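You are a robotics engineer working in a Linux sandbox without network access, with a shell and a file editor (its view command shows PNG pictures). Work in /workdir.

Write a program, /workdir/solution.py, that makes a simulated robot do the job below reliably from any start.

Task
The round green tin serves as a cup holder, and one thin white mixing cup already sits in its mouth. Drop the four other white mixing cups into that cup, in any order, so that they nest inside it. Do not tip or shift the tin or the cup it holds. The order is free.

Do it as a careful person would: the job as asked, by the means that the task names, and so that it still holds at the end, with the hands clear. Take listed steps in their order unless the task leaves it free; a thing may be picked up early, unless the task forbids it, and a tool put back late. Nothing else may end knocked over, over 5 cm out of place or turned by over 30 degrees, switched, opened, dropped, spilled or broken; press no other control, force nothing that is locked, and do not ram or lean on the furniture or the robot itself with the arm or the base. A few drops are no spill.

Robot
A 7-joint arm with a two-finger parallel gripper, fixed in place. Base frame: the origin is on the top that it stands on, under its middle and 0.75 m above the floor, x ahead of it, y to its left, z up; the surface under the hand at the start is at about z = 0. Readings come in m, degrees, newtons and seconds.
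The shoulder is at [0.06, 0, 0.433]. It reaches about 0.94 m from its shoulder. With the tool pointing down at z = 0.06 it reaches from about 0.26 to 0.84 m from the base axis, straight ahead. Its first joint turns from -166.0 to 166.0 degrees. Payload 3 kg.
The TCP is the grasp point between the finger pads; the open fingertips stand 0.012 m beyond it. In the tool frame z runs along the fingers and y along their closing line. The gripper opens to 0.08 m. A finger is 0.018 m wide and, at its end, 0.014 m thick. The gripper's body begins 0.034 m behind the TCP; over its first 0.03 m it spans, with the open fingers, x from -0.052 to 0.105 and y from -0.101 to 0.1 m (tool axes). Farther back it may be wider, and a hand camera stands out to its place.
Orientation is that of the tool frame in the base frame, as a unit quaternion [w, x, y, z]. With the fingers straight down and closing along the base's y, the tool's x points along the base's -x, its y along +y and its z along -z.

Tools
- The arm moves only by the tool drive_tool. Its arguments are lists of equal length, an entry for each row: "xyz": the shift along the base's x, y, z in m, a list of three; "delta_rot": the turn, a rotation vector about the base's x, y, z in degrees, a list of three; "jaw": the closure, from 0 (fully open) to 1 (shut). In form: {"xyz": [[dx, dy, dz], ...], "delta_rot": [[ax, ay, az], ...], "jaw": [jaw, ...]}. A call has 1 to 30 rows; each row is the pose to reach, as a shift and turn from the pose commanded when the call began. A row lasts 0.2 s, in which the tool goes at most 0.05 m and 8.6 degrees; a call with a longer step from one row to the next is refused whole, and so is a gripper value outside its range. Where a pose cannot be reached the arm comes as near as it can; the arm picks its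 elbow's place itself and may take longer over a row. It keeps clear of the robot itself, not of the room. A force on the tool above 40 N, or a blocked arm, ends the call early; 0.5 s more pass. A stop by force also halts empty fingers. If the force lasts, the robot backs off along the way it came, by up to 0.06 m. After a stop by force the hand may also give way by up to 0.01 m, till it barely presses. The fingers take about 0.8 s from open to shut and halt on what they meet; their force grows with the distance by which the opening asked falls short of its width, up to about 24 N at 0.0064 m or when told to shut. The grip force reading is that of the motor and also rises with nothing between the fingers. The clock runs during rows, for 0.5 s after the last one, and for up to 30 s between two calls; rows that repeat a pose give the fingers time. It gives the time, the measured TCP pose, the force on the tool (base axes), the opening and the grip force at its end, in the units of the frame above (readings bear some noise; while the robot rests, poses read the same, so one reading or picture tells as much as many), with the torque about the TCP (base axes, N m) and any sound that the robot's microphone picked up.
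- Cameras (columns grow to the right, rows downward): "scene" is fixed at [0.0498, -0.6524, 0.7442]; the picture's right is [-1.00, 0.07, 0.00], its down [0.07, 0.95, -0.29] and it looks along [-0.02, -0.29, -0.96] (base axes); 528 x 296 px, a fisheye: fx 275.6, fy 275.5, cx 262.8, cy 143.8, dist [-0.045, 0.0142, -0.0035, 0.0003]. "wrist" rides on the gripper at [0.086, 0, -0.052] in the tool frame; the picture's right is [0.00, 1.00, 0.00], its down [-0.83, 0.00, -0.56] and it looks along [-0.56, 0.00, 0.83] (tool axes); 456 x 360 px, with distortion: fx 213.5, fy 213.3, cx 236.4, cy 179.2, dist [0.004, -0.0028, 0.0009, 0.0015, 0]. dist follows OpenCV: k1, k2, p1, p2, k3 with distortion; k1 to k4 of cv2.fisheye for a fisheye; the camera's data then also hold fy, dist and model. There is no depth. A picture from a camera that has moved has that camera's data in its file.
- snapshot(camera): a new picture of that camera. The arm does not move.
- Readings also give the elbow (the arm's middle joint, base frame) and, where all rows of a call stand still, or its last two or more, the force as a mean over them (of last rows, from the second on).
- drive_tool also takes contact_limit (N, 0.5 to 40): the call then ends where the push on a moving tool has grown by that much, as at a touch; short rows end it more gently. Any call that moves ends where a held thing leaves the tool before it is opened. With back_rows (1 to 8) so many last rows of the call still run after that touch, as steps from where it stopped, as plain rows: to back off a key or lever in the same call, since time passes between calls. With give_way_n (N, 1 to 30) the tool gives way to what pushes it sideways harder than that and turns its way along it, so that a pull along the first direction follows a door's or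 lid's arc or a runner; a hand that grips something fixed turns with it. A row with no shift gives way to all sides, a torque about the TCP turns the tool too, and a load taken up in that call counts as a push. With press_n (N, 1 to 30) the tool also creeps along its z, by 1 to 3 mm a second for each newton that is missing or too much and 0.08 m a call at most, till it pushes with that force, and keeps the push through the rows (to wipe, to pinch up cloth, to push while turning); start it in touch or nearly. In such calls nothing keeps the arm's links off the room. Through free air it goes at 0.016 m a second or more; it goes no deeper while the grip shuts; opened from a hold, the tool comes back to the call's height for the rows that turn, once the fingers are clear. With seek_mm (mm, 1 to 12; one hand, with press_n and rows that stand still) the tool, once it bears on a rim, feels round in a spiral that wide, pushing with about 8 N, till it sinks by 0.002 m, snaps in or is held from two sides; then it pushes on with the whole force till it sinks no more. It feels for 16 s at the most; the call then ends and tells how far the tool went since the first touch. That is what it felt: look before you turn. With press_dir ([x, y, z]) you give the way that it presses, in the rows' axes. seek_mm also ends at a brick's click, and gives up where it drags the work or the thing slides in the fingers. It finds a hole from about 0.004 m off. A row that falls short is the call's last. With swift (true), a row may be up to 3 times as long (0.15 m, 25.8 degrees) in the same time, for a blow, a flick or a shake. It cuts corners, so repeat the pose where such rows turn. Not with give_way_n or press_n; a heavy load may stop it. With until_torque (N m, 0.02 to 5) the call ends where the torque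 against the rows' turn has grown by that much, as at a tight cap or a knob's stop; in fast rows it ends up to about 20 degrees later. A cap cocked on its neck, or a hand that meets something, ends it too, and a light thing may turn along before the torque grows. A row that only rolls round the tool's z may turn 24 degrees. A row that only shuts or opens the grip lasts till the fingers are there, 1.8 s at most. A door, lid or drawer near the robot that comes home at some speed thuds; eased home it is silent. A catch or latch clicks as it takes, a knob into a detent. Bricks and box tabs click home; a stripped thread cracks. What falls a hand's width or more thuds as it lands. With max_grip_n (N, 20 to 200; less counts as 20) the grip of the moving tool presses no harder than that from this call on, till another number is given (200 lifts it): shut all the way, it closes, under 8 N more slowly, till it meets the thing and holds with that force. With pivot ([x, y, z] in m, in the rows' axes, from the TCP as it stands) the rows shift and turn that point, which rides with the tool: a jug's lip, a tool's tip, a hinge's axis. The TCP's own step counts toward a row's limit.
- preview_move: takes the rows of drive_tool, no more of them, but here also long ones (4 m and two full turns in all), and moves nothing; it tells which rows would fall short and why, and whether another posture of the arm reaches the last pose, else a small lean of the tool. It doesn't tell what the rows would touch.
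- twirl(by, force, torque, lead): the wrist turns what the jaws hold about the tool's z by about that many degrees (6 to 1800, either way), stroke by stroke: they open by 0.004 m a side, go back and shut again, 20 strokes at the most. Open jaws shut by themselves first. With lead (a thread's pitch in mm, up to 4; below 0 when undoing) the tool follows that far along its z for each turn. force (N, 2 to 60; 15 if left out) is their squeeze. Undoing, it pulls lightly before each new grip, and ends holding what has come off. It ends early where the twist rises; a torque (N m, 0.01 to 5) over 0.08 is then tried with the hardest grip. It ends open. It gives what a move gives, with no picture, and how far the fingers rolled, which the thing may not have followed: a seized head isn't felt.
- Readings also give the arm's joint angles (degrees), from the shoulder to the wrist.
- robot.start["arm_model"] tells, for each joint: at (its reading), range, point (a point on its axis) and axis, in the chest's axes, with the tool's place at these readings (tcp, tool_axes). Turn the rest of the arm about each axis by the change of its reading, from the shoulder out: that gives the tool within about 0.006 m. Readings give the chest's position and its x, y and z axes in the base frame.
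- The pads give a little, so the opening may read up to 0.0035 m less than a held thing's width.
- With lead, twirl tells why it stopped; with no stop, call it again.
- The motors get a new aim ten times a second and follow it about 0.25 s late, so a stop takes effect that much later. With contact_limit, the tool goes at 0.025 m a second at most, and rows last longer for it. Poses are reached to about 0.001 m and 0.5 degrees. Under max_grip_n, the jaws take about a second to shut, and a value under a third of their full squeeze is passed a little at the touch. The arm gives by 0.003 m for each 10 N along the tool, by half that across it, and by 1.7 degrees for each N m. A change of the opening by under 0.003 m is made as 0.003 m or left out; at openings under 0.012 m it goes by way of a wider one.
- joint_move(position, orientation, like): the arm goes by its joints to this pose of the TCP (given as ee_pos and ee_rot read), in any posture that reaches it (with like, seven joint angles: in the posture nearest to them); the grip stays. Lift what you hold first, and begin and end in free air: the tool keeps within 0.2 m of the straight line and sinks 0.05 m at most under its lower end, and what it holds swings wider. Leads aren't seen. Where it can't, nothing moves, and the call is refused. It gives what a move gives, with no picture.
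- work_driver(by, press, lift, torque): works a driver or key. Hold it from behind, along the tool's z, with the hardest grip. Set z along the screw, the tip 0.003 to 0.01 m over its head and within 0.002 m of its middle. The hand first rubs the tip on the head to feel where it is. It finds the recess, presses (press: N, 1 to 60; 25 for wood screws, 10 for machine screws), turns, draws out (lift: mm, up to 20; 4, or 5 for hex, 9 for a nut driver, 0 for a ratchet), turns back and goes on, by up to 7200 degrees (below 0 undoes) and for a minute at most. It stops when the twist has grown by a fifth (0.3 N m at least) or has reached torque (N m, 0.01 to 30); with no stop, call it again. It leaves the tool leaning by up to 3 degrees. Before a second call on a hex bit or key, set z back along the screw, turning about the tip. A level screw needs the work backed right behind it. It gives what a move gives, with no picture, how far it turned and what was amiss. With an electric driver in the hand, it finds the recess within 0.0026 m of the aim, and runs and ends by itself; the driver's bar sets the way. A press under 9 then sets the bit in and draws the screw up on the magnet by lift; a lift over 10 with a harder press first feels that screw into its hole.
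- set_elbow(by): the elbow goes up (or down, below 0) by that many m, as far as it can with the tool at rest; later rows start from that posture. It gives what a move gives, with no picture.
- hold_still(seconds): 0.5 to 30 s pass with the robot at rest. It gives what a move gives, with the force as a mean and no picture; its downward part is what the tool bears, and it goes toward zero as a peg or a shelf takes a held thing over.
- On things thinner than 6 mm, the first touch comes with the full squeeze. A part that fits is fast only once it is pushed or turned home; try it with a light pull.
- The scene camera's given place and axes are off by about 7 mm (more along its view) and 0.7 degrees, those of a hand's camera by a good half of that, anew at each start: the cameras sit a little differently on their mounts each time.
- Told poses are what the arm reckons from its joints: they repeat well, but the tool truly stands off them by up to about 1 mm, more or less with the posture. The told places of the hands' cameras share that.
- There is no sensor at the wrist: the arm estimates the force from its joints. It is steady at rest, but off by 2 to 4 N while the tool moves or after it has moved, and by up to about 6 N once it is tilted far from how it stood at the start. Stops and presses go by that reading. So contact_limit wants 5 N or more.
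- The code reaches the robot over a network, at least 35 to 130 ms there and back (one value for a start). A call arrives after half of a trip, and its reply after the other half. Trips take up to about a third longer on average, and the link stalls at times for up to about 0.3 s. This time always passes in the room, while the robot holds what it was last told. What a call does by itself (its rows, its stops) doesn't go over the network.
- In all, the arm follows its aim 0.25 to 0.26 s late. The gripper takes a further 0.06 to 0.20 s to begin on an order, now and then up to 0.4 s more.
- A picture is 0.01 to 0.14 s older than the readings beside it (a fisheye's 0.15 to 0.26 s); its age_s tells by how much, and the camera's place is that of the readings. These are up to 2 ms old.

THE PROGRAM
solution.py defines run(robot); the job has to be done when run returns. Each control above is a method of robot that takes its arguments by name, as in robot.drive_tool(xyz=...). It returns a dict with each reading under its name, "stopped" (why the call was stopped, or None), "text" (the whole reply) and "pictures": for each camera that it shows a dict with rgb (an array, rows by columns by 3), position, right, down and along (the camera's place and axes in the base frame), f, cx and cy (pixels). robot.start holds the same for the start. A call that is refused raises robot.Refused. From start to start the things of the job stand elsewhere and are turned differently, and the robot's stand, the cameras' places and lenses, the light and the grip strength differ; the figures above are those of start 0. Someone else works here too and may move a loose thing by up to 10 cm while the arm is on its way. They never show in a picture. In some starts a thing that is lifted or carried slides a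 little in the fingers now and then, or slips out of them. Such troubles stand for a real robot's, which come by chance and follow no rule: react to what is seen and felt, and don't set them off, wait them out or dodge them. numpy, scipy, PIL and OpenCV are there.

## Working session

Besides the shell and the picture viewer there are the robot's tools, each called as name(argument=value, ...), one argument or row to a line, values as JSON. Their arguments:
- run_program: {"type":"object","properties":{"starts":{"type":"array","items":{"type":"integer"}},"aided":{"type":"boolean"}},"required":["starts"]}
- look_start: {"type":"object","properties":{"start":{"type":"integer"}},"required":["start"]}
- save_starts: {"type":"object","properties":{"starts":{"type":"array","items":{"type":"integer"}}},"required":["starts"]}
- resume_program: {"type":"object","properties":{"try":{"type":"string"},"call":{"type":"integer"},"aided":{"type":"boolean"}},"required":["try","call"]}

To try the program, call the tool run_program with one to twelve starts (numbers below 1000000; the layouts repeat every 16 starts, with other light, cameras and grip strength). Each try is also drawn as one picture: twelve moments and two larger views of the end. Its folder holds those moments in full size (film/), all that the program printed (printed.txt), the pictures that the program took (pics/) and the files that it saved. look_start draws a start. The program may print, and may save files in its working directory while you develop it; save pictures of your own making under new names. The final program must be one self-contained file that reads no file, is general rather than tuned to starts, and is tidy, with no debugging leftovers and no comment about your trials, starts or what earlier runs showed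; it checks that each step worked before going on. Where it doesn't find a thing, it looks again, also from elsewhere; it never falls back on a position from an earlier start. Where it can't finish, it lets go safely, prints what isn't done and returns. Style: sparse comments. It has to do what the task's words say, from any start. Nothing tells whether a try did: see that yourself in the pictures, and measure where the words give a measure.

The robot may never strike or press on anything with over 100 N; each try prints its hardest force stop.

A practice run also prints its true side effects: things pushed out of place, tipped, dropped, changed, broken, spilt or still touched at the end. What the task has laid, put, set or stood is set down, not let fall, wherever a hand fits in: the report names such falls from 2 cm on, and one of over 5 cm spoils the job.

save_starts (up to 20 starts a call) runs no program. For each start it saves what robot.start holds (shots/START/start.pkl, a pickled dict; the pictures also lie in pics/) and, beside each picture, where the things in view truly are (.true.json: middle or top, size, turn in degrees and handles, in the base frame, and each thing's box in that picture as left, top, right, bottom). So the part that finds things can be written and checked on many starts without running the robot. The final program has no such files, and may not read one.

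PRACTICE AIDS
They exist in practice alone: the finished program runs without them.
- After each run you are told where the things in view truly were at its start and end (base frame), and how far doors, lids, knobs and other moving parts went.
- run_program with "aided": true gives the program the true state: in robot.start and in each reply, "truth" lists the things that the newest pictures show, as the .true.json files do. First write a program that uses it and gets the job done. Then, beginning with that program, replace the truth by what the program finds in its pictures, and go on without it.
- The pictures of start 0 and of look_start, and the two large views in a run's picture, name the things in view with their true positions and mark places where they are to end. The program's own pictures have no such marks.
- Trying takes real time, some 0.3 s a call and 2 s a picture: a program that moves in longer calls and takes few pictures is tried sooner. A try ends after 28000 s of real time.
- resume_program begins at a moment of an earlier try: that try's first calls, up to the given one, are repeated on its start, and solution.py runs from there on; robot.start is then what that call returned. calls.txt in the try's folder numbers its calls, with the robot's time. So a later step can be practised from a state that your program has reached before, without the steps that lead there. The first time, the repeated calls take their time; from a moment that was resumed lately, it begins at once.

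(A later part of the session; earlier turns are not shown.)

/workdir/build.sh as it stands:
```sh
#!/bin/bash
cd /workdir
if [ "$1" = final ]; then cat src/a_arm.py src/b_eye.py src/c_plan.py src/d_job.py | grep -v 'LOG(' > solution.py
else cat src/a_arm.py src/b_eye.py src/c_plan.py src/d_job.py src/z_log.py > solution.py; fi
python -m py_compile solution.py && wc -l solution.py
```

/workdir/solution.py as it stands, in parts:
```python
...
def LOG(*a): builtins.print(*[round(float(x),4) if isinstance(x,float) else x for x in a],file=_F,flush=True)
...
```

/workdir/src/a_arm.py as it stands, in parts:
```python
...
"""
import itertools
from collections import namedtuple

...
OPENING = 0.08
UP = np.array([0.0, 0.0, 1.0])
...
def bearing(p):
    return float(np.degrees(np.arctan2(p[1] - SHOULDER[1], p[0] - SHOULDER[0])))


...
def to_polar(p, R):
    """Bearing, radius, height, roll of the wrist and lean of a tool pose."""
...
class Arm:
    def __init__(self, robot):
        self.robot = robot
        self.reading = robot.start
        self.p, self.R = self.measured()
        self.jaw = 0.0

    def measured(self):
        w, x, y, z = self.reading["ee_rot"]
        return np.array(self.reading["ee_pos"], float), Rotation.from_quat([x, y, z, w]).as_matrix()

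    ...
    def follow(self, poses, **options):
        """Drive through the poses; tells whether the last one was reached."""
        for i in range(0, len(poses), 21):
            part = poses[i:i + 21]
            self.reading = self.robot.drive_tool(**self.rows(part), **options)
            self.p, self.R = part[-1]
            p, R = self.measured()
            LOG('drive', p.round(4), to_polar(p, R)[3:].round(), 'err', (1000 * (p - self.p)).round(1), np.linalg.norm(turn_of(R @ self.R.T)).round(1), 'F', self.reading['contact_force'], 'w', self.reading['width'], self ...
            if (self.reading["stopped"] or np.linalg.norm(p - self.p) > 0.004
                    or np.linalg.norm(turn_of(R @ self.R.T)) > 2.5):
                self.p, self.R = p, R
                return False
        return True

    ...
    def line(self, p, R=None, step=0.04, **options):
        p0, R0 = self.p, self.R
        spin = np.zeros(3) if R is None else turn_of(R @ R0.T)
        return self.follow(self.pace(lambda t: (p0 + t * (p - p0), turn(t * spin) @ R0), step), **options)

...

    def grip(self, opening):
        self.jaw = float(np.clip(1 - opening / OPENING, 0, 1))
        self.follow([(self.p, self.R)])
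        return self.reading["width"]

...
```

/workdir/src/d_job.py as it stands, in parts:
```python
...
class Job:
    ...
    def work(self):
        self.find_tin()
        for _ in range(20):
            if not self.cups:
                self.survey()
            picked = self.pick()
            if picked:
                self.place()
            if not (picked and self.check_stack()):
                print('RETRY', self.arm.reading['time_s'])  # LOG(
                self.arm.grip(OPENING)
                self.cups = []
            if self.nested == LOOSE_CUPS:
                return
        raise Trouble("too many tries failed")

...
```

```bash
cd /workdir && ls runs/025_start211; awk '{print}' runs/025_start211/calls.txt | cut -c1-200 | sed -n '100,112p;128,140p'; grep -l SLID runs/*/printed.txt | xargs grep -H SLID; echo; grep -h "^drive" runs/01[3-9]*/log.txt runs/025*/log.txt | python -c "
import sys,re
n=0
for l in sys.stdin:
    m=re.search(r'err \[(.*?)\] ([\d.]+)',l); e=[abs(float(x)) for x in m[1].split()]; n+=1
    if max(e)>2.5 or float(m[2])>2: print(l[:220].strip())
print(n)" | tail -20
```

```text
calls.txt
film
film.png
log.pkl
log.txt
pics
printed.txt
solution.py
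100 171.5 s drive_tool
101 172.7 s drive_tool
102 172.8 s snapshot
103 175.7 s drive_tool
104 179.3 s drive_tool
105 179.3 s snapshot
106 182.7 s drive_tool
107 184.1 s drive_tool
108 184.1 s snapshot
109 188.3 s drive_tool
110 188.4 s snapshot
111 190.1 s drive_tool
112 194.7 s drive_tool
128 217.0 s snapshot
129 221.4 s drive_tool
130 224.4 s drive_tool
131 224.5 s snapshot
132 227.8 s drive_tool
133 229.1 s drive_tool
134 229.2 s snapshot
135 233.4 s drive_tool
136 233.5 s snapshot
137 235.2 s drive_tool
138 239.8 s drive_tool
139 239.9 s snapshot
140 241.7 s drive_tool
runs/006_start19/printed.txt:SLID 0.73 [0.003 0.001 0.005] pick
runs/006_start21/printed.txt:SLID 0.75 [-0.     0.001  0.006] pick
runs/006_start22/printed.txt:SLID 0.75 [-0.003  0.003 -0.001] sight
runs/006_start22/printed.txt:SLID 0.75 [-0.001 -0.     0.004] pick
runs/006_start22/printed.txt:SLID 0.69 [ 0.004  0.003 -0.001] sight
runs/006_start23/printed.txt:SLID 0.78 [ 0.004 -0.     0.   ] pick
runs/006_start23/printed.txt:SLID 0.79 [0.004 0.001 0.001] pick
runs/006_start26/printed.txt:SLID 0.8 [-0.    -0.002  0.004] sight
runs/006_start26/printed.txt:SLID 0.69 [ 0.002 -0.003  0.007] sight
runs/006_start28/printed.txt:SLID 0.67 [ 0.004 -0.001 -0.001] sight
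runs/006_start30/printed.txt:SLID 0.85 [ 0.003 -0.     0.004] pick
runs/013_start23/printed.txt:SLID 0.77 [ 0.004 -0.    -0.   ] pick
runs/013_start23/printed.txt:SLID 0.76 [ 0.009 -0.    -0.001] pick
runs/013_start23/printed.txt:SLID 0.82 [-0.004  0.001  0.003] sight
runs/013_start23/printed.txt:SLID 0.7 [ 0.003 -0.001  0.002] pick
runs/013_start26/printed.txt:SLID 0.77 [ 0.004 -0.001  0.001] pick
runs/014_start31/printed.txt:SLID 0.73 [0.004 0.001 0.002] pick
runs/014_start31/printed.txt:SLID 0.76 [0.003 0.001 0.003] pick
runs/014_start34/printed.txt:SLID 0.66 [0.005 0.002 0.004] pick
runs/014_start34/printed.txt:SLID 0.7 [ 0.004 -0.    -0.002] sight
runs/014_start35/printed.txt:SLID 0.74 [0.002 0.001 0.003] sight
runs/014_start35/printed.txt:SLID 0.79 [ 0.004  0.    -0.   ] sight
runs/014_start35/printed.txt:SLID 0.77 [-0.002  0.     0.004] sight
runs/014_start35/printed.txt:SLID 0.71 [0.001 0.    0.004] sight
runs/014_start37/printed.txt:SLID 0.7 [0.003 0.001 0.004] pick
runs/014_start37/printed.txt:SLID 0.65 [ 0.002 -0.001  0.004] sight
runs/014_start37/printed.txt:SLID 0.67 [ 0.001 -0.002  0.004] sight
runs/014_start39/printed.txt:SLID 0.76 [0.005 0.002 0.   ] pick
runs/014_start39/printed.txt:SLID 0.73 [0.004 0.001 0.003] pick
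runs/014_start39/printed.txt:SLID 0.8 [ 0.002 -0.002 -0.004] sight
runs/014_start39/printed.txt:SLID 0.65 [0.004 0.001 0.002] pick
runs/014_start41/printed.txt:SLID 0.74 [-0.     0.     0.004] sight
runs/019_start176/printed.txt:SLID 0.23 [0.007 0.002 0.002] place
runs/019_start38/printed.txt:SLID 0.0 False sight
runs/023_start32/printed.txt:SLID 0.21 [ 0.002  0.    -0.004] sight
runs/025_start211/printed.txt:SLID 0.22 [ 0.001 -0.001 -0.005] sight
runs/025_start211/printed.txt:SLID 0.29 [-0.    -0.    -0.003] sight

drive [0.3034 0.2796 0.336 ] [42.  0.  5.] err [ 20.3  23.  -24. ] 41.9 F [1.3, 1.0, 1.1] w 0.0796  [ 164   45 -115  151   44   66  -76] 227.6
drive [-0.0139 -0.3165  0.2488] [35.  0. 23.] err [  7.7 129.5  -6.2] 26.5 F [-1.4, 0.8, -0.7] w 0.0 stopped in row 4: the held thing left the tool; the commanded pose is now the measured one [-110   -6    7  153    1
2866
```

```bash
cd /workdir && grep -l "err \[ 20.3" runs/*/log.txt; f=$(grep -l "err \[ 20.3" runs/*/log.txt); grep -B12 -A8 "err \[ 20.3" $f | cut -c1-220; cat $(dirname $f)/printed.txt; for f in runs/01[3-9]*/log.txt runs/025*/log.txt; do python - $f <<'E'
import sys,re
J=[[int(x) for x in m.split()] for m in re.findall(r'^drive.*\[([-\d ]+)\] [\d.]+$',open(sys.argv[1]).read(),re.M)]
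import numpy as np
if J:
    J=np.array(J); print(sys.argv[1][5:-8],np.abs(J).max(0), end=' | ')
E
done
```

```text
runs/014_start31/log.txt
drive [0.2717 0.3569 0.2187] [ -6. -14.   2.] err [ 0.1 -0.1  0.8] 0.2 F [1.6, 0.7, 0.3] w 0.0019  [151  38 -79 149  43  37 -18] 210.9
drive [0.2716 0.3574 0.1854] [ -6. -14.   2.] err [0.  0.4 0.5] 0.2 F [2.0, 4.5, -1.1] w 0.0019  [143  38 -69 148  46  32 -19] 213.1
drive [0.2716 0.3574 0.1853] [ -6. -14.   2.] err [0.  0.4 0.4] 0.2 F [1.9, 4.5, -1.0] w 0.0221  [143  38 -69 148  46  32 -19] 214.3
drive [0.2647 0.3626 0.2194] [ -7. -14.   3.] err [-0.4  0.2  0.5] 0.2 F [1.5, 1.3, -0.3] w 0.0221  [152  38 -79 148  43  38 -17] 215.5
drive [0.2652 0.3623 0.2455] [ -7. -14.   3.] err [ 0.1 -0.1  0.5] 0.2 F [1.6, 1.4, -1.7] w 0.0221  [158  38 -86 149  40  41 -16] 216.7
drive [0.299  0.3228 0.2503] [10.  0.  0.] err [ 0.2  0.2 -0. ] 0.3 F [0.0, 0.7, -0.4] w 0.0796  [157  22 -97 153  40  36 -39] 218.1
PIC 38 measure_top [([0.304, 0.333, 0.138], 1), ([0.304, 0.332, 0.125], 0), ([0.304, 0.333, 0.131], 1), ([0.304, 0.333, 0.146], 1), ([0.304, 0.332, 0.118], 0)]
drive [0.3389 0.3202 0.2919] [115.   0.   0.] err [ 0.3 -0.2  0.1] 0.1 F [1.1, 1.8, -0.2] w 0.0796  [ 157   24 -105  149   35   44 -140] 222.5
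PIC 39 measure_top [([0.304, 0.333, 0.138], 1), ([0.304, 0.332, 0.125], 0), ([0.304, 0.333, 0.131], 1), ([0.304, 0.333, 0.146], 1), ([0.304, 0.332, 0.118], 0)]
measure (0.6915791639407197, array([0.3033, 0.3302, 0.1696]), array([ 0.0237, -0.0235,  0.9994]))
rise 0.0083 1.9142 [ 0.0005 -0.0006  0.0083]
drive [0.3388 0.3202 0.2919] [115.   0.   0.] err [ 0.2 -0.2  0.1] 0.1 F [1.1, 1.8, -0.2] w 0.0796  [ 157   24 -105  149   35   44 -140] 224.3
drive [0.3034 0.2796 0.336 ] [42.  0.  5.] err [ 20.3  23.  -24. ] 41.9 F [1.3, 1.0, 1.1] w 0.0796  [ 164   45 -115  151   44   66  -76] 227.6
SLID 0.73 [0.004 0.001 0.002] pick
SLID 0.76 [0.003 0.001 0.003] pick
RETRY 131.9
Done: all four cups are nested in the tin's cup.
013_start23 [ 33  65  42 167  67  68 114] | 013_start26 [163  93 135 169  88  69 162] | 013_start28 [ 43  67  48 166  69  68 114] | 013_start29 [101  75  43 166  36  68 122] | 014_start31 [164  88 115 167  52  68 140] | 014_start32 [110  69  33 167  52  68 115] | 014_start33 [134  73 133 169  38  70 128] | 014_start34 [ 70  75  76 166  48  68 113] | 014_start35 [ 54  60  80 166  63  69 120] | 014_start36 [ 68  80  71 160  68  68 113] | 014_start37 [154  78 134 165  84  72 130] | 014_start38 [ 32  48  32 174  26  68 148] | 014_start39 [ 34  65  37 166  64  68 115] | 014_start40 [158  91 154 166  71  70 128] | 014_start41 [ 60  68  68 167  95  69 111] | 014_start42 [ 44  83  49 170  89  68 145] | 019_start128 [136  71  37 164  62  69 115] | 019_start141 [118  82 146 165  66  69 136] | 019_start153 [ 21  60  25 162  69  68 115] | 019_start164 [133  77 132 160  43  71 128] | 019_start174 [116  80  84 166  88  68 150] | 019_start176 [131  71  29 164  48  68 115] | 019_start38 [ 46  72  50 170  38  68 115] | 025_start200 [154  88 137 166  84  74 131] | 025_start201 [ 41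  62  36 166  79  68 119] | 025_start202 [ 56  90  54 169 100  68 166] | 025_start203 [146  74 137 170  60  73 106] | 025_start204 [ 31  70  35 164  39  68 114] | 025_start205 [106  75  59 166  36  68 126] | 025_start206 [138  81  66 167  61  68 141] | 025_start207 [111  83  64 166  28  68 117] | 025_start208 [112  72  30 168  90  68 115] | 025_start209 [ 38  75  34 167  42  68 118] | 025_start210 [ 65  66  70 166  49  68 114] | 025_start211 [ 88  64 137 166  61  72 120] | 
```

```bash
cd /workdir && python - <<'E'
def sub(f,a,b):
    s=open(f).read(); assert s.count(a)==1,(f,a,s.count(a)); open(f,'w').write(s.replace(a,b))
A='src/a_arm.py'; D='src/d_job.py'
sub(A,'''    def grip(self, opening):
''','''    def unwind(self):
        """Where the elbow has wandered aside, bring it back over the hand. The hand must be high and empty."""
        if abs(self.reading["joint angles"][2]) < 45:
            return
        x, y, z, w = Rotation.from_matrix(self.R).as_quat().tolist()
        like = [bearing(self.p), 0, 0, 150, 0, 40, -float(to_polar(self.p, self.R)[3])]
        with contextlib.suppress(self.robot.Refused):
            self.reading = self.robot.joint_move(position=self.p.tolist(), orientation=[w, x, y, z], like=like)
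            LOG('unwind', self.reading['text'])

    def grip(self, opening):
''')
sub(A,"import itertools\n","import contextlib\nimport itertools\n")
E
./build.sh; cat >> solution.py <<'E'

def run(robot):
    arm=Arm(robot); print(arm.p,arm.reading['joint angles'])
    arm.grip(OPENING); arm.line(arm.p*[1,1,0]+0.3*UP)
    print(arm.reading['joint angles'],arm.reading['time_s'])
    arm.unwind(); print(arm.reading['text']); print(arm.measured()[0]-arm.p)
    arm.line(arm.p+0.02*UP); print(arm.measured()[0]-arm.p, arm.reading['joint angles'])
E
```

```text
1011 solution.py
```

resume_program(
  try="025_start211",
  call=116,
  aided=true,
)

```text
start 211: the program ran to its end; ended at 206 s after 4 calls; force stops 0; side effects: none; picture: runs/026_start211/film.png
truly, at the start (base frame, m): mixing cup middle [0.319, -0.404, 0.023], turned -169.0 degrees; cup top [0.297, -0.269, 0.1], turned -45.0 degrees; mixing cup middle [0.119, -0.167, 0.023], turned 40.0 degrees; mixing cup middle [0.472, -0.343, 0.023], turned -144.0 degrees; mixing cup middle [0.473, -0.517, 0.023], turned 107.0 degrees; fume fan switch middle [0.457, 0.003, 0.143], turned to -22.0 degrees (shut -22.0, open 22.0); fume fan rotor middle [0.459, 0.006, 0.07], turned to -0.0 degrees (shut 0.0, open 360.0); fume fan middle [0.46, 0.007, 0.065], turned -25.0 degrees; ultrasonic bath lid middle [0.297, 0.17, 0.146], turned -45.0 degrees; soldering heat dial middle [0.627, -0.012, 0.075], turned to 0.0 degrees (shut 0.0, open 140.0); soldering station switch middle [0.654, -0.05, 0.077], turned to -22.0 degrees (shut -22.0, open 22.0); solder reel middle [0.525, -0.087, 0.013], turned -45.0 degrees; small gear middle [0.357, -0.081, 0.008], turned -45.0 degrees; large gear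 middle [0.318, -0.035, 0.008], turned -45.0 degrees; mixing cup middle [0.297, -0.269, 0.117], turned -45.0 degrees; circuit board jig middle [0.47, -0.166, 0.007], turned -45.0 degrees
truly, at the end (base frame, m): mixing cup middle [0.297, -0.268, 0.123], turned 168.0 degrees; cup top [0.297, -0.269, 0.1], turned -45.0 degrees; mixing cup middle [0.297, -0.268, 0.136], turned -5.0 degrees; mixing cup middle [0.297, -0.268, 0.13], turned -154.0 degrees; mixing cup middle [0.475, -0.409, 0.023], turned 99.0 degrees; tweezers leg middle [0.632, -0.373, 0.004], turned to -0.0 degrees (shut 0.0, open 6.0); tweezers middle [0.643, -0.375, 0.005], turned -41.0 degrees; mixing cup middle [0.297, -0.269, 0.118], turned -45.0 degrees; charging tile middle [0.692, -0.348, 0.003], turned -45.0 degrees; charger mode switch middle [0.723, -0.31, 0.039], turned to -22.0 degrees (shut -22.0, open 22.0); tea tin middle [0.297, -0.269, 0.06], turned -45.0 degrees; servo tester dial middle [0.796, -0.433, 0.036], turned to 0.0 degrees (shut 0.0, open 140.0); charger start button middle [0.75, -0.33, 0.027], slid to -0.0 (shut 0.0, open 0.002); servo tester switch middle [0.817, -0.466, 0.039], turned to -22.0 degrees (shut -22.0, open 22.0); soldering iron middle [0.588, -0.211, 0.033], turned -45.0 degrees; soldering iron rest middle [0.601, -0.198, 0.021], turned 135.0 degrees
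truly, parts that move: fume fan switch turns from -22 (shut) to 22 (open) degrees: -22 at the start, -22 to -22 on the way, -22 at the end; fume fan rotor turns from 0 (shut) to 360 (open) degrees: -0 at the start, -0 to -0 on the way, -0 at the end; soldering heat dial turns from 0 (shut) to 140 (open) degrees: 0 at the start, 0 to 0 on the way, 0 at the end; soldering station switch turns from -22 (shut) to 22 (open) degrees: -22 at the start, -22 to -22 on the way, -22 at the end; tweezers leg turns from 0 (shut) to 6 (open) degrees: -0 at the start, -0 to -0 on the way, -0 at the end; servo tester dial turns from 0 (shut) to 140 (open) degrees: 0 at the start, 0 to 0 on the way, 0 at the end; charger start button slides from 0 (shut) to 2 (open) mm: -0 at the start, -0 to -0 on the way, -0 at the end; servo tester switch turns from -22 (shut) to 22 (open) degrees: -22 at the start, -22 to -22 on the way, -22 at the end
[ 0.4966 -0.4943  0.2603] [88.4, -44.0, -128.9, 99.2, -40.0, 57.1, 23.6]
[87.4, -40.2, -127.2, 98.7, -36.3, 60.0, 21.6] 200.5
time_s: 205.1
ee_pos: [0.4967, -0.4947, 0.3002]
ee_rot: [-0.004, 0.412, 0.911, 0.002]
contact_force: [-0.5, -1.2, 3.6]
moment: [0.17, -0.31, -0.17]
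width: 0.0796
grasp_force: 0.1
joint angles: [-47.5, 27.3, -1.3, 100.1, 0.7, 53.0, -0.3]
elbow: [0.2059, -0.162, 0.676]
chest position: [0.0, 0.0, 0.433]
chest axes: [[1.0, -0.0001, 0.0], [0.0001, 1.0, 0.0], [0.0, 0.0, 1.0]]
[ 0.0001 -0.0004  0.0002]
[0.0001 0.     0.0005] [-47.3, 25.8, -1.4, 99.4, 0.7, 55.2, -0.3]
```

View /workdir/runs/026_start211/film.png

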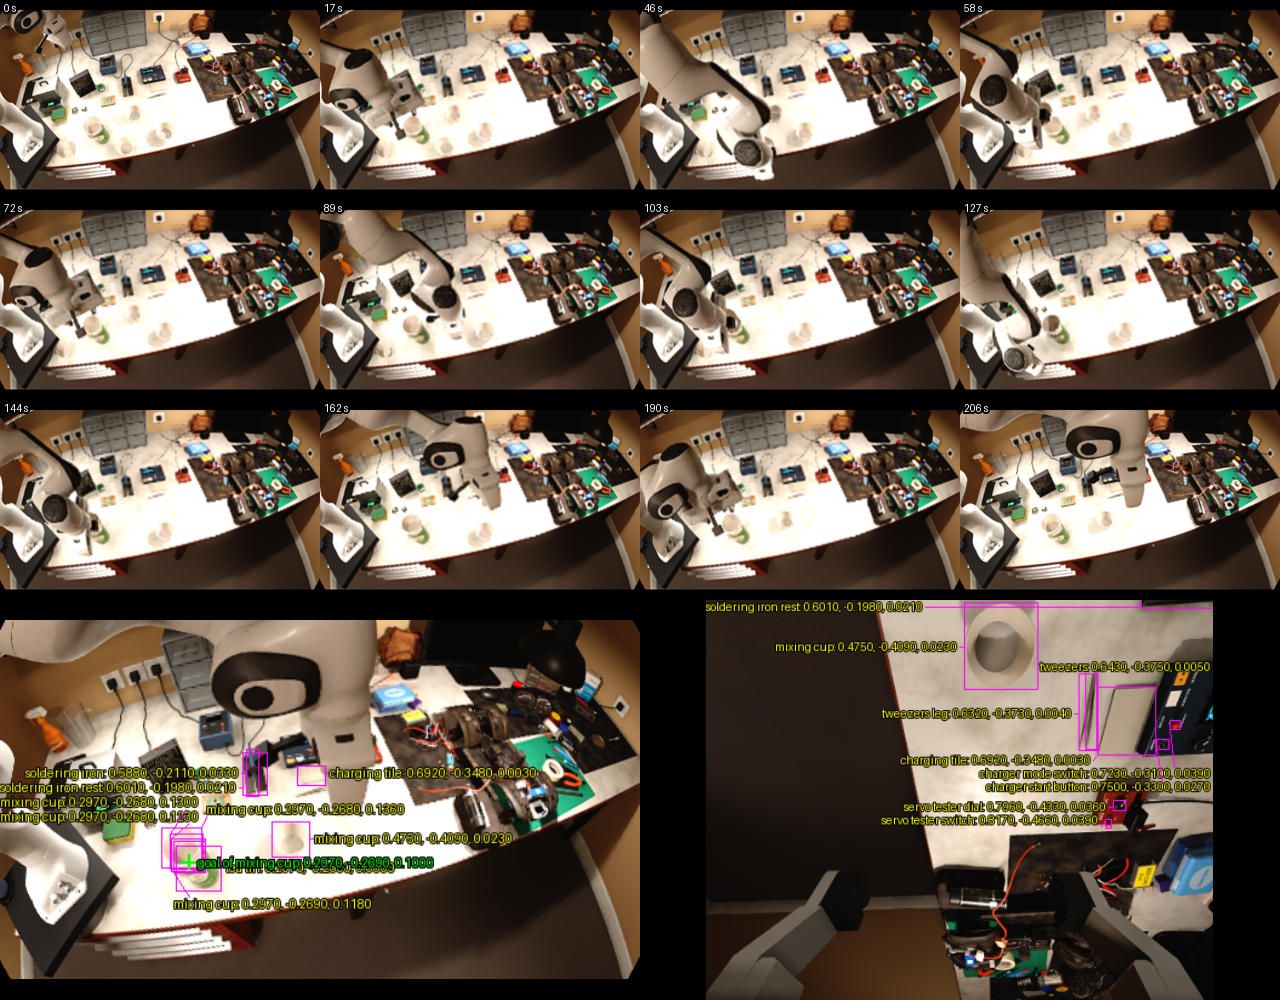

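```bash
cd /workdir && python - <<'E'
def sub(f,a,b):
    s=open(f).read(); assert s.count(a)==1,(f,a,s.count(a)); open(f,'w').write(s.replace(a,b))
A='src/a_arm.py'; D='src/d_job.py'
sub(A,'''        """Where the elbow has wandered aside, bring it back over the hand. The hand must be high and empty."""
        if abs(self.reading["joint angles"][2]) < 45:
            return
''','''        """Where the elbow has wandered aside, bring it back over the hand, high above the bench."""
        if abs(self.reading["joint angles"][2]) < 45 or not self.line(np.array([*self.p[:2], 0.38])):
            return
''')
sub(A,"""            LOG('unwind', self.reading['text'])
""","""            self.p, self.R = self.measured()
            LOG('unwind', self.reading['joint angles'], self.reading['stopped'])
""")
sub(A,"""            LOG('drive', p.round(4)""","""            if 'sound' in self.reading['text'] or 'thud' in self.reading['text']: LOG('SOUND', self.reading['text'][-200:])
            LOG('drive', p.round(4)""")
sub(D,"""        for _ in range(20):
            if not self.cups:
""","""        for _ in range(20):
            self.arm.unwind()
            if not self.cups:
""")
E
./build.sh
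```

```text
1014 solution.py
```

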